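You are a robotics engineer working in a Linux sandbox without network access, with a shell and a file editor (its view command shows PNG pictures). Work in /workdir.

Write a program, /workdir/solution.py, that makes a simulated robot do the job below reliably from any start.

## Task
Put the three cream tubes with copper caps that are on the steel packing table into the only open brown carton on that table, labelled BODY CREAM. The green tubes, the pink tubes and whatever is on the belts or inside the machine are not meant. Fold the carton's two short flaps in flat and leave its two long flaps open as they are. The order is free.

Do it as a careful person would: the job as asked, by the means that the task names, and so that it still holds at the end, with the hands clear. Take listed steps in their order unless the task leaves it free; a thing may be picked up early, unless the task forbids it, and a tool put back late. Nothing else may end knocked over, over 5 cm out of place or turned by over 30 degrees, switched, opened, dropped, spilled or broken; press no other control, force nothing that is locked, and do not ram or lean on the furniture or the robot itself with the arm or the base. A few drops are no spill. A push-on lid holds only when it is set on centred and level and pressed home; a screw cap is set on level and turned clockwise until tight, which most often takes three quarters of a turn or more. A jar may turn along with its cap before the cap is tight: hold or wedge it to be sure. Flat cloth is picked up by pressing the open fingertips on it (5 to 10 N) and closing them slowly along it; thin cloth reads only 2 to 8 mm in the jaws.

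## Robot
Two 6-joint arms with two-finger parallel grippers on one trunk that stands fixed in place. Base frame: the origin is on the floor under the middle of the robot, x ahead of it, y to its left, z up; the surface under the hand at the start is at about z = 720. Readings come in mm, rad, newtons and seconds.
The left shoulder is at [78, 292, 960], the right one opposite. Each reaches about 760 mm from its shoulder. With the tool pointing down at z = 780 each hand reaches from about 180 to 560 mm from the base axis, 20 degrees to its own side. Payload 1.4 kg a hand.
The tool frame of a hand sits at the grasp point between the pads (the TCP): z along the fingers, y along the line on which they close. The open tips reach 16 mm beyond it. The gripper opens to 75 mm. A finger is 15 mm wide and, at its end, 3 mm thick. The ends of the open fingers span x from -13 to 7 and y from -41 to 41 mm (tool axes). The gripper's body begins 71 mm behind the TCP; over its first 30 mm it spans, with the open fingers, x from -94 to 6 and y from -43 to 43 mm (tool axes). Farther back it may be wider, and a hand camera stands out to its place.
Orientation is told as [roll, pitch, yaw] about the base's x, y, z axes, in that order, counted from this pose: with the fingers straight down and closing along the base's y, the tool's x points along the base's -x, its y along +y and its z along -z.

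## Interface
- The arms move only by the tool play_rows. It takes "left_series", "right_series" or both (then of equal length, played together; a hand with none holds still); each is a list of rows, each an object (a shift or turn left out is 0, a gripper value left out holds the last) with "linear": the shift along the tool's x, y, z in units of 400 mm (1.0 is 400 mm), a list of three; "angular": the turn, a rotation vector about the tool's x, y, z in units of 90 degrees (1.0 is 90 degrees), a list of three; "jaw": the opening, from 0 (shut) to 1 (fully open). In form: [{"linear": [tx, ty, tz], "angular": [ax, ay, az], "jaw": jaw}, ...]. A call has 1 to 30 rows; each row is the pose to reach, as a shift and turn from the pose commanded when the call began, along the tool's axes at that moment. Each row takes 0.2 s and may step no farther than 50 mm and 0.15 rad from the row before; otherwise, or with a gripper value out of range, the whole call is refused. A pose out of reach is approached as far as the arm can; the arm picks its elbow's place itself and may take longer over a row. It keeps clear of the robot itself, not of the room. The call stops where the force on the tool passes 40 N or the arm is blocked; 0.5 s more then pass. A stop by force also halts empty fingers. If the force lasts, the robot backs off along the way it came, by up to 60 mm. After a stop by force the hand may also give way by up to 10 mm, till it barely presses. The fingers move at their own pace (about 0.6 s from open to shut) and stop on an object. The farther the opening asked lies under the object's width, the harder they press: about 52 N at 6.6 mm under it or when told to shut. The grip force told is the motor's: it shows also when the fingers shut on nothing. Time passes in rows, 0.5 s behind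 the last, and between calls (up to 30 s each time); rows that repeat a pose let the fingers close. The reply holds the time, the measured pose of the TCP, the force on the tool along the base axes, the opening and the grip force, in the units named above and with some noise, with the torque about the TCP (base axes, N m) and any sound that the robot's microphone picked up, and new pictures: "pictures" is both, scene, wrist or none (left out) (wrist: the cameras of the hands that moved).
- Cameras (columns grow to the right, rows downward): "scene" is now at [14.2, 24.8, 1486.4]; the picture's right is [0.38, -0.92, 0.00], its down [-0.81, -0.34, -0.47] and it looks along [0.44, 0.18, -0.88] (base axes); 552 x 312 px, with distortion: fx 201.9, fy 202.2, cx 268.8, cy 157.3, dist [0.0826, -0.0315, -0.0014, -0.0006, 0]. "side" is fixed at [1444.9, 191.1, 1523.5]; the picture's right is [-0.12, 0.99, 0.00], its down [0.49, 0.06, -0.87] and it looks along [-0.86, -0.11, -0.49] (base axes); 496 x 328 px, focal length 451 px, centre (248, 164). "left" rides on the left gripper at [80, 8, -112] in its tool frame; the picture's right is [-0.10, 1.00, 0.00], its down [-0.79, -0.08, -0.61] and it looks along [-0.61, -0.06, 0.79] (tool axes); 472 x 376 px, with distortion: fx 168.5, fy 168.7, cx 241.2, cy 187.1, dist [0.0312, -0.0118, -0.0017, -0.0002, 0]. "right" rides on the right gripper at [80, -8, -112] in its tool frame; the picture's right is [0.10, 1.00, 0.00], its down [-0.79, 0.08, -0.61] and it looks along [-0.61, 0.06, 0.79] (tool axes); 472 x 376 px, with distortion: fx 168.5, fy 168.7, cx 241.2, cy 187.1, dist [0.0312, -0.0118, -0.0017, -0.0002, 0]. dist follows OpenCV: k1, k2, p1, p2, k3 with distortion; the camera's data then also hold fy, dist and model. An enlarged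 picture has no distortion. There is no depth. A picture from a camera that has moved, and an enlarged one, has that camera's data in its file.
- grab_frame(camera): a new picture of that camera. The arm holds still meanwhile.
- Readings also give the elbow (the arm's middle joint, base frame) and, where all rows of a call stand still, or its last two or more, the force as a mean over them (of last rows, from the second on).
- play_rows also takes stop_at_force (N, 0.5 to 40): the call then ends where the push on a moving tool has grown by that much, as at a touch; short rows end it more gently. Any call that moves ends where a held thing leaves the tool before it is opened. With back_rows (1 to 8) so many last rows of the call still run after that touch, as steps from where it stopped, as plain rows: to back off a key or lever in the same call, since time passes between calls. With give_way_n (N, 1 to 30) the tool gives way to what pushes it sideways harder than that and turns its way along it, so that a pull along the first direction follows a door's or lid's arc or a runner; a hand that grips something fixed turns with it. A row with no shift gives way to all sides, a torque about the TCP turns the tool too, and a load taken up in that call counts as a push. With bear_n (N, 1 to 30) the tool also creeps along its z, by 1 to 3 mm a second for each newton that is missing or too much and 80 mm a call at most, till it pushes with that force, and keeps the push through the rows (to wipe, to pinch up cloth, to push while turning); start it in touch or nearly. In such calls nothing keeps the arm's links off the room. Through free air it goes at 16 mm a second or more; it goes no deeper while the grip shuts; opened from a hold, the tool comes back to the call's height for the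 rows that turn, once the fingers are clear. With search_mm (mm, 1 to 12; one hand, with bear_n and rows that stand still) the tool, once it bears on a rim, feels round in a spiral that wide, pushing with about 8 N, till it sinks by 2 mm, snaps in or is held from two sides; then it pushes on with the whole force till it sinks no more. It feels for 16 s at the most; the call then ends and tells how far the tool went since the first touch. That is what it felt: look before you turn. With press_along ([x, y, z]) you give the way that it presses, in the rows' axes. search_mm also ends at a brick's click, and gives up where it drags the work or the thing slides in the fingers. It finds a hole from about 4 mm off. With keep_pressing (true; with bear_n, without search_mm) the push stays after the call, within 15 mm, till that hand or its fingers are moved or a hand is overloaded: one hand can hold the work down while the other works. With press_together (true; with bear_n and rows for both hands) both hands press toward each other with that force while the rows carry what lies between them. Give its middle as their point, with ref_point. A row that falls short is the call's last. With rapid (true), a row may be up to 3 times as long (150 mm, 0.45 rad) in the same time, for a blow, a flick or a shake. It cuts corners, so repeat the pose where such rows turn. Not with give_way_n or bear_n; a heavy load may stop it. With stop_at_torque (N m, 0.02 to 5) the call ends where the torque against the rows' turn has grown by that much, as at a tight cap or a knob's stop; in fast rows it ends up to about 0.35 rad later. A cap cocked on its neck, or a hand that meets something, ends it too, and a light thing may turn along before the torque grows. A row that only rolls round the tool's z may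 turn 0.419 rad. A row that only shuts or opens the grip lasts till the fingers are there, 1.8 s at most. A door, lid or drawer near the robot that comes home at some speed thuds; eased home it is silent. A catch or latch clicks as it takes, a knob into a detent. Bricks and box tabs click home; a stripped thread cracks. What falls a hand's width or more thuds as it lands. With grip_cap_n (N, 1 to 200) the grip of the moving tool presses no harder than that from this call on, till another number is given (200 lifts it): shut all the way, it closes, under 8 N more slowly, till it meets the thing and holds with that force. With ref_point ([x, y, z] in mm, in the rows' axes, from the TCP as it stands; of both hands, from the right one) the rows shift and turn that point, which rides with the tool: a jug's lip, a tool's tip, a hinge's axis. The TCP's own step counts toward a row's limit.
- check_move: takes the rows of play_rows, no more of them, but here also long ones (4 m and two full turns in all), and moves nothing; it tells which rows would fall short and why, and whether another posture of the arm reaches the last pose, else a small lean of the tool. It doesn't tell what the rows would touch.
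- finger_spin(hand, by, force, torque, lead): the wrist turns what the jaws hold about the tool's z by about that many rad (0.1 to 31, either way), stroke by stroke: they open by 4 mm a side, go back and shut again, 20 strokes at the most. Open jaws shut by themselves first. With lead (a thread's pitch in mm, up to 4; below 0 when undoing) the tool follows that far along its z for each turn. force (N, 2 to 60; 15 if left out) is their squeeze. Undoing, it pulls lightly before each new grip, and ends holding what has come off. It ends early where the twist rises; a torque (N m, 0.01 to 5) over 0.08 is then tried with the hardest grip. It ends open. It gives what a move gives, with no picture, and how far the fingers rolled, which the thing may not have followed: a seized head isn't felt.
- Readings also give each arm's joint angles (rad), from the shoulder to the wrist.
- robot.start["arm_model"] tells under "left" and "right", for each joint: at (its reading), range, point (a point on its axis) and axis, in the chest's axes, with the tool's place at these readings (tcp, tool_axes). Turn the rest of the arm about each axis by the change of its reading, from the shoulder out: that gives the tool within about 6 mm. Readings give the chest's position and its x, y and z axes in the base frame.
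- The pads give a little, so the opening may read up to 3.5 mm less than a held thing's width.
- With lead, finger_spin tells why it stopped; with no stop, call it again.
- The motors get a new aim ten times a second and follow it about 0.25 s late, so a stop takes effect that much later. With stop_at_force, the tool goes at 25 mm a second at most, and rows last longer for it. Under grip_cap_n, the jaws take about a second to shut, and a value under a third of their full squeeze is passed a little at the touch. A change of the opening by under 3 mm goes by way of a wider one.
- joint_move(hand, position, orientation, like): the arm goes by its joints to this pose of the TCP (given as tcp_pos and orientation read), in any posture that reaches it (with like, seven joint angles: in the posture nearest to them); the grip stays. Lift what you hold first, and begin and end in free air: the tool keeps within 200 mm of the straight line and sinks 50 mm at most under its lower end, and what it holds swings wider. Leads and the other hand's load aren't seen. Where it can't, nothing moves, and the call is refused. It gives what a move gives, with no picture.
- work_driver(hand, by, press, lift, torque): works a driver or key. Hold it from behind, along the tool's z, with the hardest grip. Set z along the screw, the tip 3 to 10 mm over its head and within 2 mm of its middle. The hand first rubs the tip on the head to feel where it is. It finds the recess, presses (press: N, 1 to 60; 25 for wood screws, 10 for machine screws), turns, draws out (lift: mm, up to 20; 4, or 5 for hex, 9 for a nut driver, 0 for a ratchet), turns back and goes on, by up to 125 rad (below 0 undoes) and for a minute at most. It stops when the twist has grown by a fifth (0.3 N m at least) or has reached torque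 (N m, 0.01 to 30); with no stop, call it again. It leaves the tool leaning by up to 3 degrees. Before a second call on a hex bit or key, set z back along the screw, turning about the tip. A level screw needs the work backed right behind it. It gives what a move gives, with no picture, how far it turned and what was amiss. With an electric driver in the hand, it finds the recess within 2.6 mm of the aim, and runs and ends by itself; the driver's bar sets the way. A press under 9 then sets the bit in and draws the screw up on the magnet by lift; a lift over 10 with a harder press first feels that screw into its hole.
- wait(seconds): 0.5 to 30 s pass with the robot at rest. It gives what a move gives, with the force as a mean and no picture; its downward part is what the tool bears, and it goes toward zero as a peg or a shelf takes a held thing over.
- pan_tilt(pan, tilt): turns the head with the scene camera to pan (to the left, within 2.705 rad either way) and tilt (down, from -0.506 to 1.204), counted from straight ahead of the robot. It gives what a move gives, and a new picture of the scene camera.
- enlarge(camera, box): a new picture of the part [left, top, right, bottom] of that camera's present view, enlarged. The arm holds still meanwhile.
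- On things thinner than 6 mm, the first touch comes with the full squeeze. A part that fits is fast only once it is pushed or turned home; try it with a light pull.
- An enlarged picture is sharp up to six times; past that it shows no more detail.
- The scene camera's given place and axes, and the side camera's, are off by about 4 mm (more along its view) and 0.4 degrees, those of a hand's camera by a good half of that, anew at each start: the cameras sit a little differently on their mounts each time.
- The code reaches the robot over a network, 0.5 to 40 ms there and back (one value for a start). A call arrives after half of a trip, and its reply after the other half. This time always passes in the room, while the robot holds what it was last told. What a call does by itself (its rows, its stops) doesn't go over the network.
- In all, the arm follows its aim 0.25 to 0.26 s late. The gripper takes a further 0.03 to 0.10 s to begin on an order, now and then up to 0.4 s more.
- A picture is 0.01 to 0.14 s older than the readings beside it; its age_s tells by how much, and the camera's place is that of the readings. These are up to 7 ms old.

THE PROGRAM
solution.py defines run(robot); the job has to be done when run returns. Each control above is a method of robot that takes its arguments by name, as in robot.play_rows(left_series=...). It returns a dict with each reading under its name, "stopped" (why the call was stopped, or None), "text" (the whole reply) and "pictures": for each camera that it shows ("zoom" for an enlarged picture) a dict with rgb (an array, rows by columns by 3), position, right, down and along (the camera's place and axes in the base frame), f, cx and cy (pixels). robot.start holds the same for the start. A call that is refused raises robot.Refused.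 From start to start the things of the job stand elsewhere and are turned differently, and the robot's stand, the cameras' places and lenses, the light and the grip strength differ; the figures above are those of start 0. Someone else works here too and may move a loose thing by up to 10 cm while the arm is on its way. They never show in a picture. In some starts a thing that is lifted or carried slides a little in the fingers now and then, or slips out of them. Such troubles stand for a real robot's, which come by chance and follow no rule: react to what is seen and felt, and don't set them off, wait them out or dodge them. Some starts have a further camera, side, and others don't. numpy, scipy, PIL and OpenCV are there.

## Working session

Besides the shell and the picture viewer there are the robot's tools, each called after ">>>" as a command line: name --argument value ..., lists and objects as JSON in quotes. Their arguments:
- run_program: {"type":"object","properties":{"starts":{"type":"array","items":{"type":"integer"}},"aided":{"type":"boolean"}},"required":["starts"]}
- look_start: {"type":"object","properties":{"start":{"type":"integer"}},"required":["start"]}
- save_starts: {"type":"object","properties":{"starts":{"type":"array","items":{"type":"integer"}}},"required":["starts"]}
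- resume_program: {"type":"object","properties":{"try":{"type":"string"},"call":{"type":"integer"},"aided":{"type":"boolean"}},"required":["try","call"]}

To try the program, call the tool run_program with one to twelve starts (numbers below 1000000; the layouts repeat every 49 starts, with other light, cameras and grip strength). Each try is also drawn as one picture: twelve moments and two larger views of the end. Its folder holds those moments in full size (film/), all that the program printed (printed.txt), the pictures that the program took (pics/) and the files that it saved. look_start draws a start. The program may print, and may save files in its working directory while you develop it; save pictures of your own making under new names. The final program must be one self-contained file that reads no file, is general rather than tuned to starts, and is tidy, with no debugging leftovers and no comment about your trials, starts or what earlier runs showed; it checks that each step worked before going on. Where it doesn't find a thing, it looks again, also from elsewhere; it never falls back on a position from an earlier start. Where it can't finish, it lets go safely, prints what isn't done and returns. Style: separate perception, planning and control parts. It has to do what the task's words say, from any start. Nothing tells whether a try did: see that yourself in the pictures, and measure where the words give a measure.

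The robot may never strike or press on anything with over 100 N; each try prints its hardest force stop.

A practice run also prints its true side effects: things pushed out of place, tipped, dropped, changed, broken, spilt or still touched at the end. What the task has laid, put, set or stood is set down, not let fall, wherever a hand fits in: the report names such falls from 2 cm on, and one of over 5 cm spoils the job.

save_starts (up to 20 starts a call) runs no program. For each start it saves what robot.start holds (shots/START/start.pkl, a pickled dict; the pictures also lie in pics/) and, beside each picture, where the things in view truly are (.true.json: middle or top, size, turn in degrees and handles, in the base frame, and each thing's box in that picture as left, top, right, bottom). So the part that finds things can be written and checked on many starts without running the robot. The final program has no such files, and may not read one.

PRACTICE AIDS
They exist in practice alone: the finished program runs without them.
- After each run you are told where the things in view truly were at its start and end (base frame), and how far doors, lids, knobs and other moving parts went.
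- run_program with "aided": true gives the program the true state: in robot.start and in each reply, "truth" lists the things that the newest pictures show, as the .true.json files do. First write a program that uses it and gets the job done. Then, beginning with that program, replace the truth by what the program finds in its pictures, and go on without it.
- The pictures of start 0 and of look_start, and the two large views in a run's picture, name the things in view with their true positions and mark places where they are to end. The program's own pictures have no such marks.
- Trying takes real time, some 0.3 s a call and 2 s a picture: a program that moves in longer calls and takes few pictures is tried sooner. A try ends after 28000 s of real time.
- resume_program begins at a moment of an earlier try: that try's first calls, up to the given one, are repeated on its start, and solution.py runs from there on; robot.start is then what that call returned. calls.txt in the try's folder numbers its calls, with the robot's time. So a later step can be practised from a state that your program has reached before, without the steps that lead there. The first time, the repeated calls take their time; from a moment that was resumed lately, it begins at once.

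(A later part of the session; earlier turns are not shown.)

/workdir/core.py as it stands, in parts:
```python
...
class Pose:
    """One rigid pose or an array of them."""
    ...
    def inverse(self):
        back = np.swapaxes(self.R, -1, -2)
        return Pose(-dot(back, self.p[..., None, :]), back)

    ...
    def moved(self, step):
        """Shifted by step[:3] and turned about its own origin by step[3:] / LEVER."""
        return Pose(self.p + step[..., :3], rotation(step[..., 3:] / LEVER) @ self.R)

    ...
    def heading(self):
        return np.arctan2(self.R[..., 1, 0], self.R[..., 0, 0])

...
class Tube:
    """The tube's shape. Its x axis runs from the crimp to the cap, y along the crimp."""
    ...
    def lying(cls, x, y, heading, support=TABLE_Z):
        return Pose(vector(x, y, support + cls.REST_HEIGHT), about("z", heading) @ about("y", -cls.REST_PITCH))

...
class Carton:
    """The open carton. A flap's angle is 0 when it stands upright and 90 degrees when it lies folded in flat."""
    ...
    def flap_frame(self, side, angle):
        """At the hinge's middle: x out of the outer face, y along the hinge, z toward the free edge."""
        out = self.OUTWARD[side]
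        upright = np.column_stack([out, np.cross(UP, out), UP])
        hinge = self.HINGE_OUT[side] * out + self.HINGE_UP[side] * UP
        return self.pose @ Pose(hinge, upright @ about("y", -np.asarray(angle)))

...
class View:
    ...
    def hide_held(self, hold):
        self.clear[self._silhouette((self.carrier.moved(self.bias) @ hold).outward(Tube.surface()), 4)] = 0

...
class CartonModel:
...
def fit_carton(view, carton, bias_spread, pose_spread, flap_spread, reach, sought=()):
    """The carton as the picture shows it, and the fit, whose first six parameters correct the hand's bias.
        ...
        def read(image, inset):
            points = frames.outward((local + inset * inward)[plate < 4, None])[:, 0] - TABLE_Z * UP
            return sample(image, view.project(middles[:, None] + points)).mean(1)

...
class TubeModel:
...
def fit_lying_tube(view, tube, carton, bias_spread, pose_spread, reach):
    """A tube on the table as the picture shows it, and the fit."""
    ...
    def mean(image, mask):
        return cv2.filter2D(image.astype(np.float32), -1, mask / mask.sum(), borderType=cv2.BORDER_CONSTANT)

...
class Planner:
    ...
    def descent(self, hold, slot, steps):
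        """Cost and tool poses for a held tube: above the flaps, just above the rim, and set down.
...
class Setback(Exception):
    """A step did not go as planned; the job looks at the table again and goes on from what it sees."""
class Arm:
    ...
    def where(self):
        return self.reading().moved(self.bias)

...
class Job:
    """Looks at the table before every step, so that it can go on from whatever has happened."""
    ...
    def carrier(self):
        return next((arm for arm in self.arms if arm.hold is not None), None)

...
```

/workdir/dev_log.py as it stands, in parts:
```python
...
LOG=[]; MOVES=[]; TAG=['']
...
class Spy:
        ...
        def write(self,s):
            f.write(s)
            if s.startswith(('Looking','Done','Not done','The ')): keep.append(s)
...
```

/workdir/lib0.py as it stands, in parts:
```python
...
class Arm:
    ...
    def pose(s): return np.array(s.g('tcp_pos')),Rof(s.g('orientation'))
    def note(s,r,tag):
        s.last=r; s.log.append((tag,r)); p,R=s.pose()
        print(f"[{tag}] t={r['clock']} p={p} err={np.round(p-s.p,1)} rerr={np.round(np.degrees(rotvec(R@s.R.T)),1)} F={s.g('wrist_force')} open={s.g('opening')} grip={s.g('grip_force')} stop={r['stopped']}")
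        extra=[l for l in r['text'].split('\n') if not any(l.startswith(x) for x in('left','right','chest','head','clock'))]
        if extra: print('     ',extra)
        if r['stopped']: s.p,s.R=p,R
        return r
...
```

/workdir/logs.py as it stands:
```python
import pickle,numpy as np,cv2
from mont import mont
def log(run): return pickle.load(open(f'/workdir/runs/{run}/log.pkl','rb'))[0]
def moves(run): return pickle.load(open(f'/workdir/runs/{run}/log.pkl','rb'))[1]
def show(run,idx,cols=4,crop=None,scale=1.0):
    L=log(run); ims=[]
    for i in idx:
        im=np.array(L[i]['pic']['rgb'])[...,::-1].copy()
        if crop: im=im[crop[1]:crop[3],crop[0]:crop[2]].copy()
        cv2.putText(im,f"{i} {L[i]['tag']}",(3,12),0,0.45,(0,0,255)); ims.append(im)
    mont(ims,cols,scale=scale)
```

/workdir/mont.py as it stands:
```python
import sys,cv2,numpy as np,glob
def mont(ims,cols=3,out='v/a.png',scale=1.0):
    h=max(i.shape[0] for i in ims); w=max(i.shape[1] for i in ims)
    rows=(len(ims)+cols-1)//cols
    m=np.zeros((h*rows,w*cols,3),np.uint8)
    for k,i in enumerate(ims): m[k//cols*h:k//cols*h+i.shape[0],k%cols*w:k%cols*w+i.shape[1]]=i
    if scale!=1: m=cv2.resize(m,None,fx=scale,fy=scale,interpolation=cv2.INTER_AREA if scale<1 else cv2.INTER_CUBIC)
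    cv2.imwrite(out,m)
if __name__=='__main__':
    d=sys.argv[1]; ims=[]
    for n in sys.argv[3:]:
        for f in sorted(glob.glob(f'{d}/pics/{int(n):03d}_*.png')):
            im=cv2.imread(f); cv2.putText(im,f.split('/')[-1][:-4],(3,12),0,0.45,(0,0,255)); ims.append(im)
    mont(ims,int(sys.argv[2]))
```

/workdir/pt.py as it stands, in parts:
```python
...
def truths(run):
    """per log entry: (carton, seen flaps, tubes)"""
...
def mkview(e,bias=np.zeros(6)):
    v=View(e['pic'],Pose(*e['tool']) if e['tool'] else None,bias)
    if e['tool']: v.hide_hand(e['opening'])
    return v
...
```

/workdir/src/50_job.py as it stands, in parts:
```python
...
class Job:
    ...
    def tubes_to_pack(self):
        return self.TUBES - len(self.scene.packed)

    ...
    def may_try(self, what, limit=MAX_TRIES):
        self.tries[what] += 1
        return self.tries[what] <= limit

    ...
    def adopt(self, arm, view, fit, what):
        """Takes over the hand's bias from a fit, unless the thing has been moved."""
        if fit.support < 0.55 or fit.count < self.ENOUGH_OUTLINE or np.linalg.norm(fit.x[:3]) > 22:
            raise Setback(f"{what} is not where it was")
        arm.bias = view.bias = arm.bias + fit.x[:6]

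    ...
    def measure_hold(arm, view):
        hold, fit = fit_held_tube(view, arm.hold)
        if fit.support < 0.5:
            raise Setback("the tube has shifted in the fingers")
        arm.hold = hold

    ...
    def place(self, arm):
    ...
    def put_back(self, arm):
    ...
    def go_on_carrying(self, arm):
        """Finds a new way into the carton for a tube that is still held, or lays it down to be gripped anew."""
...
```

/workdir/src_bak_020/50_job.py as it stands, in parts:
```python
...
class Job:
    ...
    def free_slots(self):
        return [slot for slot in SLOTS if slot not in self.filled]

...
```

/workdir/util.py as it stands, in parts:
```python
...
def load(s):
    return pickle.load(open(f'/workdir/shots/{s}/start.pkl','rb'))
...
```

```bash
cd /workdir && cat src/40_control.py src/50_job.py
```

```text
# ======================================================================================
# Control: the arms
# ======================================================================================

class Setback(Exception):
    """A step did not go as planned; the job looks at the table again and goes on from what it sees."""


class Arm:
    """Moves one arm along true poses, given the bias of its readings that the hand camera has found."""

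    FAST, SLOW, TURN_PER_ROW, MAX_ROWS = 32.0, 12.0, 0.12, 30
    ARM_LENGTH = 400.0
    GRIP_FORCE, TUBE_WIDTHS = 48.0, (30.0, 56.0)

    def __init__(self, robot, side):
        self.robot, self.side, self.reply = robot, side, robot.start
        self.kinematics = Kinematics(robot.start["arm_model"][side], np.array(robot.start["chest position"]))
        self.bias = np.zeros(6)
        self.hold = None  # the pose of the held tube in the tool frame
        self.way_out = []  # the poses that lead from among the things back into free air
        self.command = self.reading()
        outward = 1.0 if side == "left" else -1.0
        self.parking = Pose([200.0, 520.0 * outward, 1020.0], about("z", 0.9 * outward) @ TOOL_DOWN)

    def reading(self):
        angles = self.reply[self.side + "_orientation"]
        return Pose(self.reply[self.side + "_tcp_pos"], Rotation.from_euler("xyz", angles).as_matrix() @ TOOL_DOWN)

    def where(self):
        return self.reading().moved(self.bias)

    def lag(self):
        """How far the command lies ahead of the soft arm."""
        return self.reading().step_to(self.command)

    def opening(self):
        return self.reply[self.side + "_opening"]

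    def planner(self, scene):
        return Planner(self.kinematics, self.bias, scene)

    def grips_tube(self):
        return self.TUBE_WIDTHS[0] < self.opening() < self.TUBE_WIDTHS[1] and self.reply[self.side + "_grip_force"] > 8

    def view(self):
        picture = self.robot.grab_frame(camera=self.side)["pictures"][self.side]
        view = View(picture, self.reading(), self.bias)
        view.hide_hand(self.opening())
        return view

    def _play(self, commands, opening=None, **options):
        for first in range(0, len(commands), self.MAX_ROWS):
            batch, rows = commands[first:first + self.MAX_ROWS], []
            for command in batch:
                step = self.command.inverse() @ command
                rows.append({"linear": (step.p / 400).tolist(), "angular": (turn_of(step.R) / (np.pi / 2)).tolist()})
                if opening is not None:
                    rows[-1]["jaw"] = opening / Hand.FULL_OPENING
            self.reply = self.robot.play_rows(**{self.side + "_series": rows}, **options)
            fell_short = "out of reach" in self.reply["text"]
            self.command = self.reading() if self.reply["stopped"] or fell_short else batch[-1]
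            if self.hold is not None and not self.grips_tube():
                self.hold = None
                raise Setback(f"the tube slipped out of the {self.side} hand")
            if self.reply["stopped"]:
                raise Setback(f"the {self.side} arm stopped: {self.reply['stopped']}")
            if fell_short and np.linalg.norm(self.command.p - commands[-1].p) > 15:
                raise Setback(f"the {self.side} arm could not reach a pose")

    def move(self, poses, speed=FAST, lag=0.0, opening=None):
        """Goes through the poses in straight lines, the command running ahead by lag.

        It slows down where the shoulder has far to turn, as the joints would get out of step there."""
        commands = [self.command]
        for pose in poses:
            start, goal = commands[-1], pose.moved(lag - self.bias)
            step, swing = start.step_to(goal), np.ptp(self.kinematics.joints(Pose.stack([start, goal]))[:, :2], axis=0)
            rows = max(max(np.linalg.norm(step[:3]), self.ARM_LENGTH * swing.max()) / speed,
                       np.linalg.norm(step[3:]) / LEVER / self.TURN_PER_ROW)
            commands += [start.toward(goal, share) for share in np.linspace(0, 1, int(rows) + 2)[1:]]
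        self._play(commands[1:], opening)

    def settle_on(self, pose, tolerance=3.0):
        """Makes up for the friction that has kept the arm short of a pose."""
        if np.linalg.norm(self.where().p - pose.p) > tolerance:
            self.move([pose], self.SLOW, np.clip(self.lag(), -10, 10))

    def lower(self, start, goal, beyond, lag):
        """Goes down from start to a little beyond goal in steps; stops where it trails by more than its free lag."""
        length = np.linalg.norm(goal.p - start.p)
        for left in np.r_[np.arange(length - 20, 44, -20), np.arange(32, -beyond - 1, -8)]:
            self.move([goal.toward(start, left / length)], self.SLOW, lag)
            if self.lag()[2] < min(lag[2], 0) - 6:
                return

    def travel(self, scene, goal, opening=None):
        width = max(self.opening(), opening or 0.0)
        self.move(self.planner(scene).route(self.where(), goal, width, self.hold), opening=opening)

    def set_jaws(self, opening):
        self._play([self.command], opening, grip_cap_n=self.GRIP_FORCE)

    def let_go(self):
        self.hold = None
        self.set_jaws(min(self.opening() + 11, Hand.FULL_OPENING))

    def withdraw(self):
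        """Leaves by the way that it came, from where it has got to."""
        way_out, self.way_out = self.way_out, []
        ahead = [pose for pose in way_out[:-1] if pose.p[2] > self.where().p[2] + 5] + way_out[-1:]
        if ahead:
            self.move(ahead, 1.5 * self.SLOW)

    def park(self, scene):
        """Goes out of the head camera's view; the closing joint move renews the known command."""
        self.withdraw()
        if np.linalg.norm(self.reading().p - self.parking.p) < 25:
            return
        self.travel(scene, self.parking.moved(self.bias))
        angles = Rotation.from_matrix(self.parking.R @ TOOL_DOWN).as_euler("xyz")
        self.reply = self.robot.joint_move(hand=self.side, position=self.parking.p.tolist(), orientation=angles.tolist(),
                                           like=list(self.reply[self.side + "_joint angles"]))
        self.command, self.bias = self.parking, np.zeros(6)
# ======================================================================================
# The job: look, choose a step, do it, check it
# ======================================================================================

class Job:
    """Looks at the table before every step, so that it can go on from whatever has happened."""

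    TUBES, MAX_STEPS, MAX_TRIES = 3, 30, 4
    FLAT, SPREAD = np.radians(90.0), np.radians(-80.0)
    ON_TARGET, FLAT_ENOUGH, STILL_OPEN = np.radians(2.5), np.radians([84.0, 100.0]), np.radians(9.0)
    FIRST_LOOK, NEXT_LOOK = np.array([6.0, 6, 6, 5.5, 5.5, 5.5]), np.full(6, 3.0)  # how unsure the hand's pose is
    ENOUGH_OUTLINE = 20
    EASY, HOPELESS = 30.0, 450.0  # the costs of plans that keep clear of everything, and of plans that do not fit

    def __init__(self, robot):
        self.head = Head(robot)
        self.arms = [Arm(robot, side) for side in ("left", "right")]
        self.scene = Scene(None, [], [])
        self.carried = None  # the transfer under way
        self.open_flaps = None  # the flaps' angles as they were found
        self.tries = Counter()
        self.pick_spots = []  # where a tube has been reached for

    def tubes_to_pack(self):
        return self.TUBES - len(self.scene.packed)

    def carrier(self):
        return next((arm for arm in self.arms if arm.hold is not None), None)

    def tubes_on_table(self):
        return self.tubes_to_pack() - bool(self.carrier())

    def worth_trying(self, point):
        tried = sum(np.linalg.norm(spot - point) < 15 for spot in self.pick_spots)
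        return tried < self.MAX_TRIES and any(arm.kinematics.covers(point) for arm in self.arms)

    def may_try(self, what, limit=MAX_TRIES):
        self.tries[what] += 1
        return self.tries[what] <= limit

    # ---- looking

    def survey(self):
        """Finds the carton and the loose tubes with the head camera, turning it if any of them is missing.

        A tube that a flap now hides is taken to lie where it was last seen, until the hand's camera tells."""
        for arm in self.arms:
            arm.park(self.scene)
        carton, loose = None, []
        for area in Head.AREAS:
            view = self.head.table_view(area)
            carton = carton or self.head.locate_carton(view, self.scene.carton)
            loose = distinct(loose + find_tubes(view, carton, self.worth_trying))
            if carton and len(loose) >= self.tubes_on_table():
                break
        if not carton:
            raise Setback("the open carton is not to be seen")
        last_seen = [tube for tube in self.scene.loose if self.worth_trying(tube.p)]
        self.scene.carton, self.scene.loose = carton, distinct(loose + last_seen)[:max(len(loose), self.tubes_on_table())]
        if self.open_flaps is None:
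            self.open_flaps = carton.flaps
        while self.scene.packed and len(loose) > self.tubes_on_table():
            self.scene.packed.pop()

    def search(self):
        """Looks beside, behind and into the carton with the hands' cameras for a tube that the head misses."""
        middle = self.scene.carton.pose.p
        nearer = min(self.arms, key=lambda arm: np.linalg.norm(arm.kinematics.base - middle))
        for arm, offset in ((nearer, [0, 0, 0]), (self.arms[0], [60, 250, 0]), (self.arms[1], [60, -250, 0])):
            arm.travel(self.scene, arm.planner(self.scene).lookout(middle + offset), Hand.FULL_OPENING)
            view = self.aim_at_carton(arm, self.FIRST_LOOK)
            self.scene.loose = find_tubes(view, self.scene.carton, self.worth_trying)
            if not self.scene.loose and not any(offset):
                if carton_filling(view, self.scene.carton) > 0.3 * len(self.scene.packed) + 0.1:
                    self.scene.packed.append(self.carried.slot if self.carried else self.scene.slot(0.0, 0))
                    return
            arm.park(self.scene)
            if self.scene.loose:
                return

    def adopt(self, arm, view, fit, what):
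        """Takes over the hand's bias from a fit, unless the thing has been moved."""
        if fit.support < 0.55 or fit.count < self.ENOUGH_OUTLINE or np.linalg.norm(fit.x[:3]) > 22:
            raise Setback(f"{what} is not where it was")
        arm.bias = view.bias = arm.bias + fit.x[:6]

    def aim_at_tube(self, arm, tube, spread):
        """Corrects the hand's bias by a tube. Returns the tube's pose, and whether the carton left it in sight."""
        view = arm.view()
        found, fit = fit_lying_tube(view, tube, self.scene.carton, spread, 1.5, 36)
        if fit.count < self.ENOUGH_OUTLINE:
            return tube, False
        self.adopt(arm, view, fit, "the tube")
        return found, True

    def aim_at_carton(self, arm, spread, flaps=()):
        """Corrects the hand's bias by the carton, and measures the held tube and the flaps that may have moved."""
        view, carton, loose = arm.view(), self.scene.carton, np.isin(range(4), flaps)
        if arm.hold is not None:
            self.measure_hold(arm, view)
            view.hide_held(arm.hold)
        found, fit = fit_carton(view, carton, spread, 0.3, np.where(loose, 0.14, 0.03), 36, flaps)
        self.adopt(arm, view, fit, "the carton")
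        self.scene.carton = Carton(carton.x, carton.y, carton.heading, np.where(loose, found.flaps, carton.flaps))
        return view

    @staticmethod
    def measure_hold(arm, view):
        hold, fit = fit_held_tube(view, arm.hold)
        if fit.support < 0.5:
            raise Setback("the tube has shifted in the fingers")
        arm.hold = hold

    # ---- tubes

    def pick(self, arm, plan):
        tube = plan.tube
        self.pick_spots.append(tube.p)
        self.scene.loose.remove(tube)
        far, _, _ = arm.planner(self.scene).approach(tube, plan.grasp)
        arm.travel(self.scene, far, Grasp.OPENING)
        tube, in_sight = self.aim_at_tube(arm, tube, self.FIRST_LOOK)
        if not in_sight:
            self.aim_at_carton(arm, self.FIRST_LOOK)
        far, near, _ = arm.planner(self.scene).approach(tube, plan.grasp)
        arm.way_out = [far]
        arm.move([near], Arm.SLOW)
        tube, _ = self.aim_at_tube(arm, tube, self.NEXT_LOOK)
        far, near, grip = arm.planner(self.scene).approach(tube, plan.grasp)
        arm.way_out, lag = [near, far], arm.lag()
        arm.move([near, grip], Arm.SLOW, lag)
        arm.settle_on(grip)
        arm.set_jaws(0.0)
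        if not arm.grips_tube():
            arm.set_jaws(Grasp.OPENING)
            raise Setback("the fingers missed the tube")
        arm.hold, self.carried = arm.where().inverse() @ tube, plan
        arm.withdraw()
        self.measure_hold(arm, arm.view())

    def place(self, arm):
        def poses():
            return arm.planner(self.scene).descent(arm.hold, self.carried.slot, self.carried.steps)[1:]

        arm.travel(self.scene, poses()[0])
        self.aim_at_carton(arm, self.FIRST_LOOK)
        hover, entry, _ = poses()
        arm.way_out = [hover]
        arm.move([hover.toward(entry, 0.3), entry], Arm.SLOW)
        self.aim_at_carton(arm, self.NEXT_LOOK)
        hover, entry, rest = poses()
        arm.way_out = [rest.toward(entry, 0.3), entry, hover]
        arm.lower(entry, rest, self.carried.slot.lift + 8, arm.lag())
        tube = arm.where() @ arm.hold
        slot = self.scene.slot_under(tube)
        if tube.p[2] - Carton.FLOOR_Z - Tube.REST_HEIGHT > 26 + max(slot.lift, 16 * len(self.scene.packed)):
            raise Setback("the tube did not get down into the carton")
        arm.let_go()
        arm.withdraw()
        if carton_filling(self.aim_at_carton(arm, self.NEXT_LOOK, Carton.LONG_SIDES), self.scene.carton) > 0.06:
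            self.scene.packed.append(slot)
            self.carried = None

    def put_back(self, arm):
        high, rest = arm.planner(self.scene).set_down(arm.hold, self.carried.tube)
        arm.travel(self.scene, high)
        arm.way_out = [high]
        arm.lower(high, rest, 16, arm.lag())
        arm.let_go()
        arm.withdraw()
        self.carried = None

    def go_on_carrying(self, arm):
        """Finds a new way into the carton for a tube that is still held, or lays it down to be gripped anew."""
        self.measure_hold(arm, arm.view())
        planner = arm.planner(self.scene)
        ways = [(planner.descent(arm.hold, slot, self.carried.steps)[0], slot) for slot in self.scene.free_slots()]
        cost, self.carried.slot = min(ways, key=lambda way: way[0])
        if cost < self.HOPELESS / 3 and self.may_try(("carry", id(self.carried)), 1):
            self.place(arm)
        else:
            self.put_back(arm)

    def pack_next(self):
        """Packs one tube, or first spreads a short flap wider if that makes room for the hand's camera."""
        (plan, arm), carton = plan_transfer(self.arms, self.scene), self.scene.carton
        spread = [(plan_transfer(self.arms, replace(self.scene, carton=carton.with_flap(side, self.SPREAD)))[0].cost, side)
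                  for side in Carton.SHORT_SIDES
                  if plan.cost > self.EASY and carton.flaps[side] > self.SPREAD + 0.3 and self.tries["spread", side] < 2]
        cost, side = min(spread, default=(np.inf, None))
        if cost < 0.7 * plan.cost:
            self.tries["spread", side] += 1
            self.swing(side, self.SPREAD)
        else:
            self.pick(arm, plan)
            self.place(arm)

    # ---- flaps

    def swing(self, side, target):
        """Pushes a flap round its hinge with the shut fingers, in ever smaller steps."""
        plan, arm = plan_swing(self.arms, self.scene, side, target)
        if plan.cost > self.HOPELESS:
            raise Setback("no hand gets at the flap")
        arm.set_jaws(0.0)
        arm.travel(self.scene, arm.planner(self.scene).swing_lead_in(plan)[0])
        self.aim_at_carton(arm, self.FIRST_LOOK, [side])
        if self.left_to_swing(plan) < self.ON_TARGET:
            return
        plan = arm.planner(self.scene).adapt_swing(plan)
        back, beside = arm.planner(self.scene).swing_lead_in(plan)
        arm.way_out = [back]
        arm.move([back, beside], Arm.SLOW)
        self.aim_at_carton(arm, self.NEXT_LOOK, [side])
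        for count in range(12):
            if self.left_to_swing(plan) < self.ON_TARGET or not self.push_flap(arm, plan, touching=count > 0):
                break
            self.aim_at_carton(arm, self.NEXT_LOOK, [side])
        arm.withdraw()

    def left_to_swing(self, plan):
        return plan.way * (plan.angles[-1] - self.scene.carton.flaps[plan.side])

    def push_flap(self, arm, plan, touching):
        """One step of a swing. The last ones start from where the fingers are, by the flap's measured angle.

        Does nothing and returns False if the fingers are already farther on than that angle allows."""
        planner, now, left = arm.planner(self.scene), self.scene.carton.flaps[plan.side], self.left_to_swing(plan)
        goal = now + plan.way * (min(left - 0.33, 1.0) if left > 0.5 else 0.55 * left)
        path, lag = planner.swing_path(plan, now, goal), 0.0
        contact, normal = planner.swing_contact(plan, goal)
        if touching and left <= 0.5:
            slack = path[0].step_to(arm.where())
            if np.linalg.norm(slack[:3]) > 18 or slack[:3] @ normal < -6:
                return False
            lag = slack + arm.lag()
        arm.way_out = [contact.shifted(30 * normal), contact.shifted(30 * normal + 25 * UP)]
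        arm.move(path[1:] if touching else path, Arm.SLOW, lag)
        self.scene.carton = self.scene.carton.with_flap(plan.side, goal)
        return True

    def flaps_amiss(self):
        """The flaps that do not stand as they should in the end, with the angles that they should have."""
        flaps = self.scene.carton.flaps
        return ([(side, self.open_flaps[side]) for side in Carton.LONG_SIDES
                 if abs(flaps[side] - self.open_flaps[side]) > self.STILL_OPEN]
                + [(side, self.FLAT) for side in Carton.SHORT_SIDES
                   if not self.FLAT_ENOUGH[0] < flaps[side] < self.FLAT_ENOUGH[1]])

    # ---- the whole

    def step(self):
        """Does the next thing that the table calls for; False when nothing is left to try."""
        self.survey()
        if self.carrier():
            self.go_on_carrying(self.carrier())
            return True
        if self.tubes_to_pack() and not self.scene.loose and self.may_try(("search", self.tubes_to_pack()), 3):
            self.search()
            if not self.scene.loose:
                return True
        amiss = [(side, angle) for side, angle in self.flaps_amiss() if self.tries["flap", side] < self.MAX_TRIES]
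        amiss = [(side, angle) for side, angle in amiss if side >= 2 or not self.scene.loose]
        if amiss:
            side, angle = min(amiss, key=lambda flap: (flap[0] < 2, plan_swing(self.arms, self.scene, *flap)[0].cost))
            self.tries["flap", side] += 1
            self.swing(side, angle)
        elif self.scene.loose:
            self.pack_next()
        else:
            return False
        return True

    def work(self):
        for _ in range(self.MAX_STEPS):
            try:
                if not self.step():
                    break
            except (Setback, self.head.robot.Refused) as setback:
                print(f"Looking again: {setback}")

    def finish(self):
        """Lays down what is still held and takes the hands clear."""
        for arm in self.arms:
            try:
                if arm.hold is not None:
                    self.put_back(arm)
                arm.park(self.scene)
            except (Setback, self.head.robot.Refused) as setback:
                print(f"The {arm.side} hand may not be clear: {setback}")

    def report(self):
        undone = [f"{self.tubes_to_pack()} of the tubes are not known to be in the carton"] * bool(self.tubes_to_pack())
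        if not self.scene.carton:
            undone.append("the open carton was not found")
        else:
            undone += [f"a {'short' if side < 2 else 'long'} flap stands at {np.degrees(self.scene.carton.flaps[side]):.0f}"
                       f" instead of {np.degrees(angle):.0f} degrees" for side, angle in self.flaps_amiss()]
        print("Not done: " + "; ".join(undone) if undone else "Done: three tubes packed and both short flaps folded in.")


def run(robot):
    job = Job(robot)
    job.work()
    job.finish()
    job.report()
```

```bash
cd /workdir && cat dev_log.py; cat m1.py; cat summ.sh; cat build.py; ls
```

```text
import pickle,time,sys,traceback
LOG=[]; MOVES=[]; TAG=['']
np.set_printoptions(precision=1,suppress=True,linewidth=200)
def _things(r,name): return [t for t in r.get('truth',[]) if name in t['name']]
_play=Arm._play
def _play2(self,commands,opening=None,**o):
    before=self.command
    try: _play(self,commands,opening,**o)
    finally:
        MOVES.append((self.side,[(c.p,c.R) for c in [before]+commands],{k:v for k,v in self.reply.items() if k not in('pictures','truth')}))
        extra=[l for l in self.reply['text'].split('\n') if 'heard' in l or 'reach' in l]
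        print(f"      {sys._getframe(2).f_code.co_name} {self.side} t={self.reply['clock']} p={self.where().p} lag={self.lag()[:3]} o={self.opening()} {self.reply['stopped'] or ''} {extra or ''}")
Arm._play=_play2
class Spy:
    def __init__(self,robot): self._r=robot; self.job=None
    def __getattr__(self,n):
        f=getattr(self._r,n)
        if n not in('grab_frame','enlarge','pan_tilt'): return f
        def g(**k):
            r=f(**k); arm=[a for a in self.job.arms if a.side==k.get('camera')]; arm=arm[0] if arm else None
            names=[x.name for x in traceback.extract_stack()[-6:-1]]
            c=self.job.scene.carton
            LOG.append(dict(tag='/'.join(x for x in names if x not in('step','work','run','w','view','_zoom','<module>','_run')),pic=list(r['pictures'].values())[0],truth=r.get('truth',[]),side=arm.side if arm else None,
              tool=(arm.reading().p,arm.reading().R) if arm else None,opening=arm.opening() if arm else None,bias=arm.bias if arm else None,
              hold=(arm.hold.p,arm.hold.R) if arm and arm.hold is not None else None,carton=(c.x,c.y,c.heading,c.flaps) if c else None))
            if r.get('truth') and (arm or 'measure' in LOG[-1]['tag']):
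                print('         TRUE',[(t['name'][:5],t['now']) for t in _things(r,'carton flap')],[t['centre'] for t in _things(r,'cardboard')+_things(r,'body cream')])
            return r
        return g
def _wrap(owner,name,fmt):
    f=getattr(owner,name) if owner else globals()[name]
    def w(*a,**k):
        t=time.process_time(); r=f(*a,**k); s=fmt(r,*a)
        if s: print(s,f'({time.process_time()-t:.1f}s)' if time.process_time()-t>1 else '')
        return r
    if owner: setattr(owner,name,w)
    else: globals()[name]=w
_wrap(None,'fit_carton',lambda r,*a: f"   #{len(LOG)-1} carton {r[0].pose.p[:2]} {np.degrees(r[0].heading):.1f} flaps {np.degrees(r[0].flaps)} +-{np.degrees(r[1].error[9:11])} bias {a[0].bias+r[1].x[:6]} sup {r[1].support:.2f}/{r[1].count}")
_wrap(None,'fit_lying_tube',lambda r,*a: f"   #{len(LOG)-1} tube {r[0].p[:2]} {np.degrees(r[0].heading()):.1f} bias {a[0].bias+r[1].x[:6]} sup {r[1].support:.2f}/{r[1].count}")
_wrap(None,'fit_held_tube',lambda r,*a: f"   #{len(LOG)-1} held d={r[1].x[6:]} tip {r[0].inward(Hand.TIP[None])[0]} sup {r[1].support:.2f}/{r[1].count}")
_wrap(None,'carton_filling',lambda r,*a: f"   filling {r:.2f}")
_wrap(None,'plan_transfer',lambda r,*a: f"PLAN flaps {np.degrees(a[1].carton.flaps[:2])} {r[1].side} cost {r[0].cost:.0f} tube {r[0].tube.p[:2]} flip {r[0].grasp.flipped} place {r[0].grasp.place:.0f} pitch {np.degrees(r[0].grasp.pitch):.0f} tilt {np.degrees(r[0].grasp.tilt):.0f} slot {r[0].slot.lane:.0f}/{r[0].slot.lift:.0f}/{r[0].slot.cap_end}")
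_wrap(None,'plan_swing',lambda r,*a: f"SWINGPLAN side {a[2]} to {np.degrees(a[3]):.0f} {r[1].side} cost {r[0].cost:.0f}")
_wrap(Planner,'adapt_swing',lambda r,*a: f"   adapted cost {r.cost:.0f}")
_wrap(Job,'push_flap',lambda r,*a: '' if r else '   PUSH REFUSED')
_wrap(Planner,'descent',lambda r,*a: f"   descent cost {r[0]:.0f} rest {a[0].carton.pose.inward((r[3]@a[1]).p[None])[0]}")
_wrap(Job,'survey',lambda r,j: f"SURVEY carton {j.scene.carton.pose.p[:2]} {np.degrees(j.scene.carton.heading):.1f} flaps {np.degrees(j.scene.carton.flaps)} loose {[t.p[:2].round().tolist() for t in j.scene.loose]} packed {[(round(t.lane),round(t.lift),t.cap_end) for t in j.scene.packed]}")
_wrap(Arm,'lower',lambda r,a,*b: f"   lowered: tube at {(a.where()@a.hold).p}")
_init=Job.__init__
def _init2(self,robot): robot.job=self; _init(self,robot)
Job.__init__=_init2
_run=run
def run(robot):
    out=sys.stdout; f=open('trace.txt','w'); keep=[]
    class T:
        def write(self,s):
            f.write(s)
            if s.startswith(('Looking','Done','Not done','The ')): keep.append(s)
        def flush(self): f.flush()
    sys.stdout=T()
    try: _run(Spy(robot))
    finally:
        sys.stdout=out; f.close(); print('\n'.join(keep)); pickle.dump((LOG,MOVES),open('log.pkl','wb'))
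from core import *
import logs,glob,sys,pt
np.set_printoptions(precision=1,suppress=True,linewidth=200)
rng=np.random.default_rng(int(sys.argv[1])); C=Counter()
for d in sorted(glob.glob('runs/021*'))[int(sys.argv[1])::2]:
    run=d.split('/')[1]; prev=''
    for i,(e,tc,seen,tubes) in enumerate(pt.truths(run)):
        first=e['side'] and (not prev.endswith(e['tag'][-18:])); prev=e['tag']
        if not first or 'aim_at' not in e['tag']: continue
        v=pt.mkview(e,e['bias']); carton=Carton(*e['carton'])
        if e['hold']: v.hide_held(Pose(*e['hold']))
        if 'tube' in e['tag']:
            t=min(tubes,key=lambda t:np.linalg.norm(t.p-e['tool'][0])); t=Tube.lying(t.p[0],t.p[1],t.heading())
            t0,f0=fit_lying_tube(v,t,carton,Job.FIRST_LOOK,1.5,36); ref=v.carrier.moved(v.bias+f0.x[:6]).inverse()@t0
        else:
            c0,f0=fit_carton(v,carton,Job.FIRST_LOOK,0.3,0.03,36); ref=v.carrier.moved(v.bias+f0.x[:6]).inverse()@c0.pose
        for dist in (12,20,30,45,70,100):
            a=rng.uniform(0,6.3); dx,dy=dist*np.cos(a),dist*np.sin(a); dh=rng.normal()*0.05*(rng.random()<0.5)
            if 'tube' in e['tag']:
                t1,f=fit_lying_tube(v,Tube.lying(t.p[0]+dx,t.p[1]+dy,t.heading()+dh),carton,Job.FIRST_LOOK,1.5,36); kind='tube'
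            else:
                kind='swing' if 'swing' in e['tag'] else 'place'; loose=np.zeros(4,bool); fl=[]
                if kind=='swing': fl=[int(np.argmin([np.linalg.norm(carton.flap_frame(k,0).p-e['tool'][0]) for k in (0,1)]))]; loose[fl]=True
                c1,f=fit_carton(v,Carton(carton.x+dx,carton.y+dy,carton.heading+dh,carton.flaps),Job.FIRST_LOOK,0.3,np.where(loose,0.14,0.03),36,fl); t1=c1.pose
            ok=f.support>=0.55 and f.count>=20 and np.linalg.norm(f.x[:3])<=22
            got=v.carrier.moved(v.bias+f.x[:6]).inverse()@t1; err=np.linalg.norm(got.inverse().p-ref.inverse().p)
            res='hidden' if f.count<20 else 'rejected' if not ok else 'good' if err<6 else 'WRONG'
            C[kind,dist,res]+=1
            if res=='WRONG': print(run,i,kind,dist,f'err {err:.0f} sup {f.support:.2f} (was {f0.support:.2f})',f.x[:6])
for k in sorted(C): print(k,C[k],end='; ')
#!/bin/bash
# summ.sh runprefix : one block per try
for d in runs/$1*; do echo "== $d"; grep -h "^PLAN\|descent cost\|lowered\|^Looking\|adapted\|REFUSED\|^Not done\|^The " $d/trace.txt | sed -E 's/^PLAN.* (left|right) cost ([0-9]+).*flip (.).*slot ([^ ]+).*/|P\1 \2 f\3 \4/; s/ +descent cost ([0-9]+).*/d\1/; s/ +lowered.* ([0-9.]+) *\].*/z\1/; s/ +adapted cost ([0-9]+).*/|S\1/' | tr '\n' ' '; echo; done
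import glob,sys
def source():
    return '\n\n'.join(open(f).read().rstrip('\n')+'\n' for f in sorted(glob.glob('/workdir/src/*.py')))
if __name__=='__main__':
    s=source()
    open('/workdir/core.py','w').write(s)
    if len(sys.argv)>1:
        if sys.argv[1]!='final': s+='\n\n'+open(sys.argv[1]).read()
        open('/workdir/solution.py','w').write(s)
__pycache__
a.out
b.out
build.py
cal1.py
cal2.py
core.py
core_bg.py
core_old.py
d1.py
d2.py
d3.py
d4.py
d5.py
d6.py
d7.py
d8.py
d9.py
dev_aided.py
dev_head.py
dev_log.py
dev_probe.py
dev_probe2.py
dev_x1.py
ends.py
f1.out
f1.pkl
f1.py
f2.py
f3.py
f4.py
f5.py
f6.py
f6a.out
f6b.out
h1.py
h2.py
h3.py
k1.py
k2.py
k3.py
lib0.py
logs.py
m1.py
mont.py
o1.txt
o2.txt
p1.py
p2.py
pics
pt.py
runs
shots
solution.py
src
src_bak_020
start0
summ.sh
t1.py
t2.py
t3.py
t4.py
t5.py
t5bg.py
t6.py
t7.out
t7.py
t7bg.py
t8.py
t9.py
tr.sh
util.py
v
```

```bash
cd /workdir && python3 build.py && cat pt.py | head -40 && cat > m2.py <<'EOF'
from core import *
import logs,glob,sys,pt,pickle,time
rng=np.random.default_rng(int(sys.argv[1])); rows=[]
for d in sorted(glob.glob('runs/02[01]*'))[int(sys.argv[1])::2]:
    run=d.split('/')[1]; prev=''
    for i,(e,tc,seen,tubes) in enumerate(pt.truths(run)):
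        first=e['side'] and (not prev.endswith(e['tag'][-18:])); prev=e['tag']
        if not first or 'aim_at' not in e['tag']: continue
        v=pt.mkview(e,e['bias']); carton=Carton(*e['carton'])
        if e['hold']: v.hide_held(Pose(*e['hold']))
        istube='tube' in e['tag']
        if istube:
            t=min(tubes,key=lambda t:np.linalg.norm(t.p-e['tool'][0])); t=Tube.lying(t.p[0],t.p[1],t.heading())
        kind='tube' if istube else 'swing' if 'swing' in e['tag'] else 'place'
        loose=np.zeros(4,bool); fl=[]
        if kind=='swing': fl=[int(np.argmin([np.linalg.norm(carton.flap_frame(k,0).p-e['tool'][0]) for k in (0,1)]))]; loose[fl]=True
        ref=None
        for dist in (0,20,30,45,65):
            a=rng.uniform(0,6.3); dx,dy=dist*np.cos(a),dist*np.sin(a); dh=rng.normal()*0.05*(rng.random()<0.5)*(dist>0)
            out=[]
            for spread,reach in ((None,36),(22,60)):
                t0=time.process_time()
                if istube: t1,f=fit_lying_tube(v,Tube.lying(t.p[0]+dx,t.p[1]+dy,t.heading()+dh),carton,Job.FIRST_LOOK,spread or 1.5,reach)
                else:
                    c1,f=fit_carton(v,Carton(carton.x+dx,carton.y+dy,carton.heading+dh,carton.flaps),Job.FIRST_LOOK,spread or 0.3,np.where(loose,0.14,0.03),reach,fl if not spread else ()); t1=c1.pose
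                got=v.carrier.moved(v.bias+f.x[:6]).inverse()@t1
                if ref is None: ref=got
                out.append(dict(err=np.linalg.norm(got.inverse().p-ref.inverse().p),perr=np.linalg.norm(got.p-ref.p),sup=f.support,n=f.count,x=f.x[:9],t=time.process_time()-t0))
            rows.append((run,i,kind,dist,e['bias'],out))
pickle.dump(rows,open(f'm2_{sys.argv[1]}.pkl','wb'))
EOF
export OMP_NUM_THREADS=1 OPENBLAS_NUM_THREADS=1; (python3 m2.py 0 & python3 m2.py 1; wait); ls -la m2_*
```

```text
from logs import *
from core import *
import core,time
def things(tr,name): return [t for t in tr if name in t['name']]
def truths(run):
    """per log entry: (carton, seen flaps, tubes)"""
    out=[]; carton=None
    for e in log(run):
        tr=e['truth']; c=things(tr,'cardboard'); seen=np.zeros(4,bool)
        if c: c=c[0]; carton=Carton(*c['centre'][:2],np.radians(c['yaw']),carton.flaps if carton else (Carton.OPEN,)*4)
        elif carton: carton=Carton(carton.x,carton.y,carton.heading,carton.flaps)
        if carton:
          for f in things(tr,'carton flap'):
            k=np.argmax(Carton.OUTWARD@carton.pose.inward(np.array([f['pivot']]))[0]); carton.flaps[k]=np.radians(f['now']); seen[k]=True
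        tubes=[]
        for t in things(tr,'body cream'):
            P=np.array(t['centre']); caps=[np.array(k['centre']) for k in things(tr,'tube cap') if abs(np.linalg.norm(np.array(k['centre'])-P)-79.5)<2]
            if not caps: continue
            d=unit(caps[0]-P)
            tubes.append(Pose(P+6*d,about('z',np.arctan2(d[1],d[0]))@about('y',-np.arcsin(d[2]))))
        out.append((e,carton,seen,tubes))
    return out
def mkview(e,bias=np.zeros(6)):
    v=View(e['pic'],Pose(*e['tool']) if e['tool'] else None,bias)
    if e['tool']: v.hide_hand(e['opening'])
    return v
def draw(e,view,outline,x,scale=2,text=''):
    im=np.array(e['pic']['rgb'])[...,::-1].copy(); im[view.clear<0.5]=im[view.clear<0.5]//2+np.array([50,0,0],np.uint8)
    im=cv2.resize(im,None,fx=scale,fy=scale,interpolation=cv2.INTER_CUBIC)
    if outline is not None and len(outline.stuff):
        px=outline.locate(x[None])[0]; ev,seen=outline.evidence(view,px,1)
        for p,n,g,s in zip(px,outline.inward,ev.max(1),seen[:,1]):
            q=(p+0.5)*scale-0.5; t=n[::-1]*[1,-1]*2*scale
            cv2.line(im,tuple((q-t).round().astype(int)),tuple((q+t).round().astype(int)),(255,0,0) if not s else (0,int(255*min(1,g*1.5)),int(255*(1-min(1,g*1.5)))),1)
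    cv2.putText(im,text,(3,14),0,0.5,(0,0,255)); return im
HAND=np.r_[6,6,6,5,5,5.]
-rw-r--r-- 1 agent agent 178315 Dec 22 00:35 m2_0.pkl
-rw-r--r-- 1 agent agent 145005 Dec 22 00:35 m2_1.pkl
```

```bash
cd /workdir && cat > m3.py <<'EOF'
import pickle,numpy as np
np.set_printoptions(precision=2,suppress=True,linewidth=200)
rows=pickle.load(open('m2_0.pkl','rb'))+pickle.load(open('m2_1.pkl','rb'))
S=np.array([6,6,6,5.5,5.5,5.5])
for kind in('tube','place','swing'):
    R=[r for r in rows if r[2]==kind and r[5][0]['n']>=20]
    Z=[r for r in R if r[3]==0]
    q=lambda a:np.percentile(a,[0,5,50,95,100])
    print(kind,len(Z),'t',np.mean([r[5][1]['t'] for r in Z]))
    print('  sup',q([r[5][0]['sup'] for r in Z]),'maha',q([np.linalg.norm(r[5][0]['x'][:6]/S) for r in Z]))
    print('  wide: dsup',q([r[5][1]['sup']-r[5][0]['sup'] for r in Z]),'shift',q([np.hypot(*r[5][1]['x'][6:8]) for r in Z]),'err',q([r[5][1]['err'] for r in Z]))
    for dist in(20,30,45,65):
        M=[r for r in R if r[3]==dist]
        acc=[r for r in M if r[5][0]['sup']>=0.55 and np.linalg.norm(r[5][0]['x'][:3])<=22]
        bad=[r for r in acc if r[5][0]['perr']>8 or r[5][0]['err']>12]
        print(f'  d{dist}: n {len(M)} accepted {len(acc)} bad {len(bad)}',end=' ')
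        for th in (3.0,3.5):
            b=[r for r in bad if np.linalg.norm(r[5][0]['x'][:6]/S)<th and r[5][0]['sup']>0.7]; print(f'| maha<{th}&sup>.7: {len(b)}',end=' ')
        b=[r for r in bad if not(np.hypot(*r[5][1]['x'][6:8])>18 and r[5][1]['sup']>r[5][0]['sup']-0.03)]; print('| wide misses',len(b), [(round(r[5][0]['perr']),round(r[5][0]['err']),round(r[5][0]['sup'],2)) for r in b][:6])
EOF
python3 m3.py
```

```text
tube 49 t 0.10617533967347015
  sup [0.68 0.83 0.92 0.98 1.  ] maha [0.16 0.5  0.93 2.31 2.48]
  wide: dsup [-0.02 -0.    0.    0.01  0.03] shift [ 0.47  0.93  4.72 10.56 11.52] err [0.16 0.41 1.71 3.76 4.33]
  d20: n 49 accepted 48 bad 1 | maha<3.0&sup>.7: 1 | maha<3.5&sup>.7: 1 | wide misses 1 [(8, 16, np.float64(0.97))]
  d30: n 49 accepted 39 bad 35 | maha<3.0&sup>.7: 7 | maha<3.5&sup>.7: 11 | wide misses 0 []
  d45: n 49 accepted 19 bad 19 | maha<3.0&sup>.7: 1 | maha<3.5&sup>.7: 1 | wide misses 0 []
  d65: n 49 accepted 1 bad 1 | maha<3.0&sup>.7: 0 | maha<3.5&sup>.7: 0 | wide misses 0 []
place 49 t 0.20759178738775608
  sup [0.77 0.81 0.91 0.94 0.95] maha [0.48 0.53 1.64 2.67 3.39]
  wide: dsup [-0.01 -0.01  0.    0.02  0.03] shift [ 0.62  1.86  7.75 12.75 17.55] err [0.13 0.22 1.01 3.57 4.94]
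  d20: n 49 accepted 36 bad 5 | maha<3.0&sup>.7: 1 | maha<3.5&sup>.7: 2 | wide misses 0 []
  d30: n 49 accepted 24 bad 16 | maha<3.0&sup>.7: 3 | maha<3.5&sup>.7: 5 | wide misses 0 []
  d45: n 49 accepted 5 bad 5 | maha<3.0&sup>.7: 0 | maha<3.5&sup>.7: 0 | wide misses 0 []
  d65: n 49 accepted 0 bad 0 | maha<3.0&sup>.7: 0 | maha<3.5&sup>.7: 0 | wide misses 0 []
swing 46 t 0.17000331649999967
  sup [0.64 0.8  0.88 0.95 0.97] maha [0.72 0.85 1.68 2.93 3.85]
  wide: dsup [-0.02 -0.01  0.    0.02  0.13] shift [ 1.16  1.98  8.2  17.71 21.46] err [ 0.09  0.17  0.72  2.37 11.45]
  d20: n 46 accepted 33 bad 8 | maha<3.0&sup>.7: 0 | maha<3.5&sup>.7: 0 | wide misses 2 [(3, 22, np.float64(0.55)), (8, 11, np.float64(0.66))]
  d30: n 46 accepted 18 bad 8 | maha<3.0&sup>.7: 1 | maha<3.5&sup>.7: 1 | wide misses 1 [(6, 13, np.float64(0.7))]
  d45: n 46 accepted 1 bad 1 | maha<3.0&sup>.7: 0 | maha<3.5&sup>.7: 0 | wide misses 0 []
  d65: n 46 accepted 2 bad 2 | maha<3.0&sup>.7: 1 | maha<3.5&sup>.7: 1 | wide misses 2 [(87, 67, np.float64(0.72)), (61, 53, np.float64(0.64))]
```

```bash
cd /workdir && cat > m4.py <<'EOF'
import glob,re,numpy as np,ast
for d in sorted(glob.glob('runs/0*')):
    try: L=open(d+'/trace.txt').read().split('\n')
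    except: continue
    prev=None; note=[]
    for l in L:
        if l.startswith('Looking'): note.append(l[15:50])
        m=re.match(r'SURVEY carton \[ *([-\d.]+) +([-\d.]+) *\] ([-\d.]+) .* loose (\[.*?\]) packed',l)
        if not m: continue
        c=np.array([float(m[1]),float(m[2])]); loose=np.array(ast.literal_eval(m[4])).reshape(-1,2)
        if prev:
            if np.linalg.norm(c-prev[0])>8: print(d,'carton',prev[0],c,note)
            for t in loose:
                if len(prev[1]) and np.linalg.norm(prev[1]-t,axis=1).min()>12: print(d,'tube',t,prev[1].tolist(),note)
        prev=(c,loose); note=[]
EOF
python3 m4.py; ls runs | tail -50 | tr '\n' ' '; ls runs/021_start101
```

```text
runs/021_start148 tube [ 389. -187.] [[379.0, -208.0]] ['the tube slipped out of the left ha']
runs/021_start161 tube [375. 305.] [[317.0, -215.0], [379.0, 343.0]] ['the tube slipped out of the left ha']
013_start21 013_start6 014_start10 014_start12 014_start15 014_start26 014_start3 014_start31 014_start36 014_start43 014_start45 014_start47 014_start48 014_start8 015_start0 015_start12 015_start26 015_start45 015_start48 015_start6 016_start0 017_start0 018_start49 018_start62 018_start65 018_start75 018_start78 018_start94 019_start56 019_start64 019_start65 019_start68 019_start73 019_start86 019_start89 020_start101 020_start107 020_start111 020_start114 020_start122 020_start127 020_start86 021_start101 021_start148 021_start149 021_start151 021_start158 021_start161 021_start164 021_start167 calls.txt
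film
film.png
log.pkl
pics
printed.txt
solution.py
trace.txt
```

```bash
cd /workdir && python3 - <<'EOF'
import re
p='src/50_job.py'; s=open(p).read()
old=s[s.index('    def adopt(self'):s.index('    @staticmethod\n    def measure_hold')]
new='''    def adopt(self, arm, view, fit, what):
        """Takes over the hand's bias from a fit that the picture bears out."""
        if fit.support < 0.55 or fit.count < self.ENOUGH_OUTLINE or np.linalg.norm(fit.x[:3]) > 22:
            raise Setback(f"{what} is not where it was")
        arm.bias = view.bias = arm.bias + fit.x[:6]

    def check_unmoved(self, fit, free_fit, what):
        """Has the head look again if a fit that is free to move the thing puts it clearly elsewhere."""
        elsewhere = np.hypot(*free_fit.x[6:8]) > 20 and free_fit.support > fit.support - 0.03
        if elsewhere and self.may_try(("doubt", what, self.tubes_to_pack()), 1):
            raise Setback(f"{what} seems to have been moved")

    def aim_at_tube(self, arm, tube, spread):
        """Corrects the hand's bias by a tube. Returns the tube's pose, and whether the carton left it in sight."""
        view, carton = arm.view(), self.scene.carton
        found, fit = fit_lying_tube(view, tube, carton, spread, 1.5, 36)
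        if fit.count < self.ENOUGH_OUTLINE:
            return tube, False
        self.check_unmoved(fit, fit_lying_tube(view, tube, carton, spread, 22.0, 60)[1], "the tube")
        self.adopt(arm, view, fit, "the tube")
        return found, True

    def aim_at_carton(self, arm, spread, flaps=()):
        """Corrects the hand's bias by the carton, and measures the held tube and the flaps that may have moved."""
        view, carton, loose = arm.view(), self.scene.carton, np.isin(range(4), flaps)
        flap_spread = np.where(loose, 0.14, 0.03)
        if arm.hold is not None:
            self.measure_hold(arm, view)
            view.hide_held(arm.hold)
        found, fit = fit_carton(view, carton, spread, 0.3, flap_spread, 36, flaps)
        if spread is self.FIRST_LOOK:
            self.check_unmoved(fit, fit_carton(view, carton, spread, 22.0, flap_spread, 60)[1], "the carton")
        self.adopt(arm, view, fit, "the carton")
        self.scene.carton = Carton(carton.x, carton.y, carton.heading, np.where(loose, found.flaps, carton.flaps))
        return view

'''
s=s.replace(old,new)
old=s[s.index('    def go_on_carrying'):s.index('    def pack_next')]
new='''    def go_on_carrying(self, arm):
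        """Tries once more to bring a tube that is still held into the carton, or lays it down to be gripped anew."""
        if self.may_try(("carry", len(self.pick_spots)), 1):
            self.measure_hold(arm, arm.view())
            planner = arm.planner(self.scene)
            ways = [(planner.descent(arm.hold, slot, self.carried.steps)[0], slot) for slot in self.scene.free_slots()]
            cost, self.carried.slot = min(ways, key=lambda way: way[0])
            if cost < self.HOPELESS / 3:
                self.place(arm)
                return
        self.put_back(arm)

'''
s=s.replace(old,new)
open(p,'w').write(s)
p='dev_log.py'; s=open(p).read()
s=s.replace('''f"   #{len(LOG)-1} carton {r[0].pose.p[:2]}''','''f"   #{len(LOG)-1} {'FREE ' if a[3]>20 else ''}carton {r[0].pose.p[:2]}''').replace('''f"   #{len(LOG)-1} tube {r[0].p[:2]}''','''f"   #{len(LOG)-1} {'FREE ' if a[4]>20 else ''}tube {r[0].p[:2]}''')
open(p,'w').write(s)
EOF
python3 build.py dev_log.py && python3 -c "import solution"
```

```text
(no output)
```

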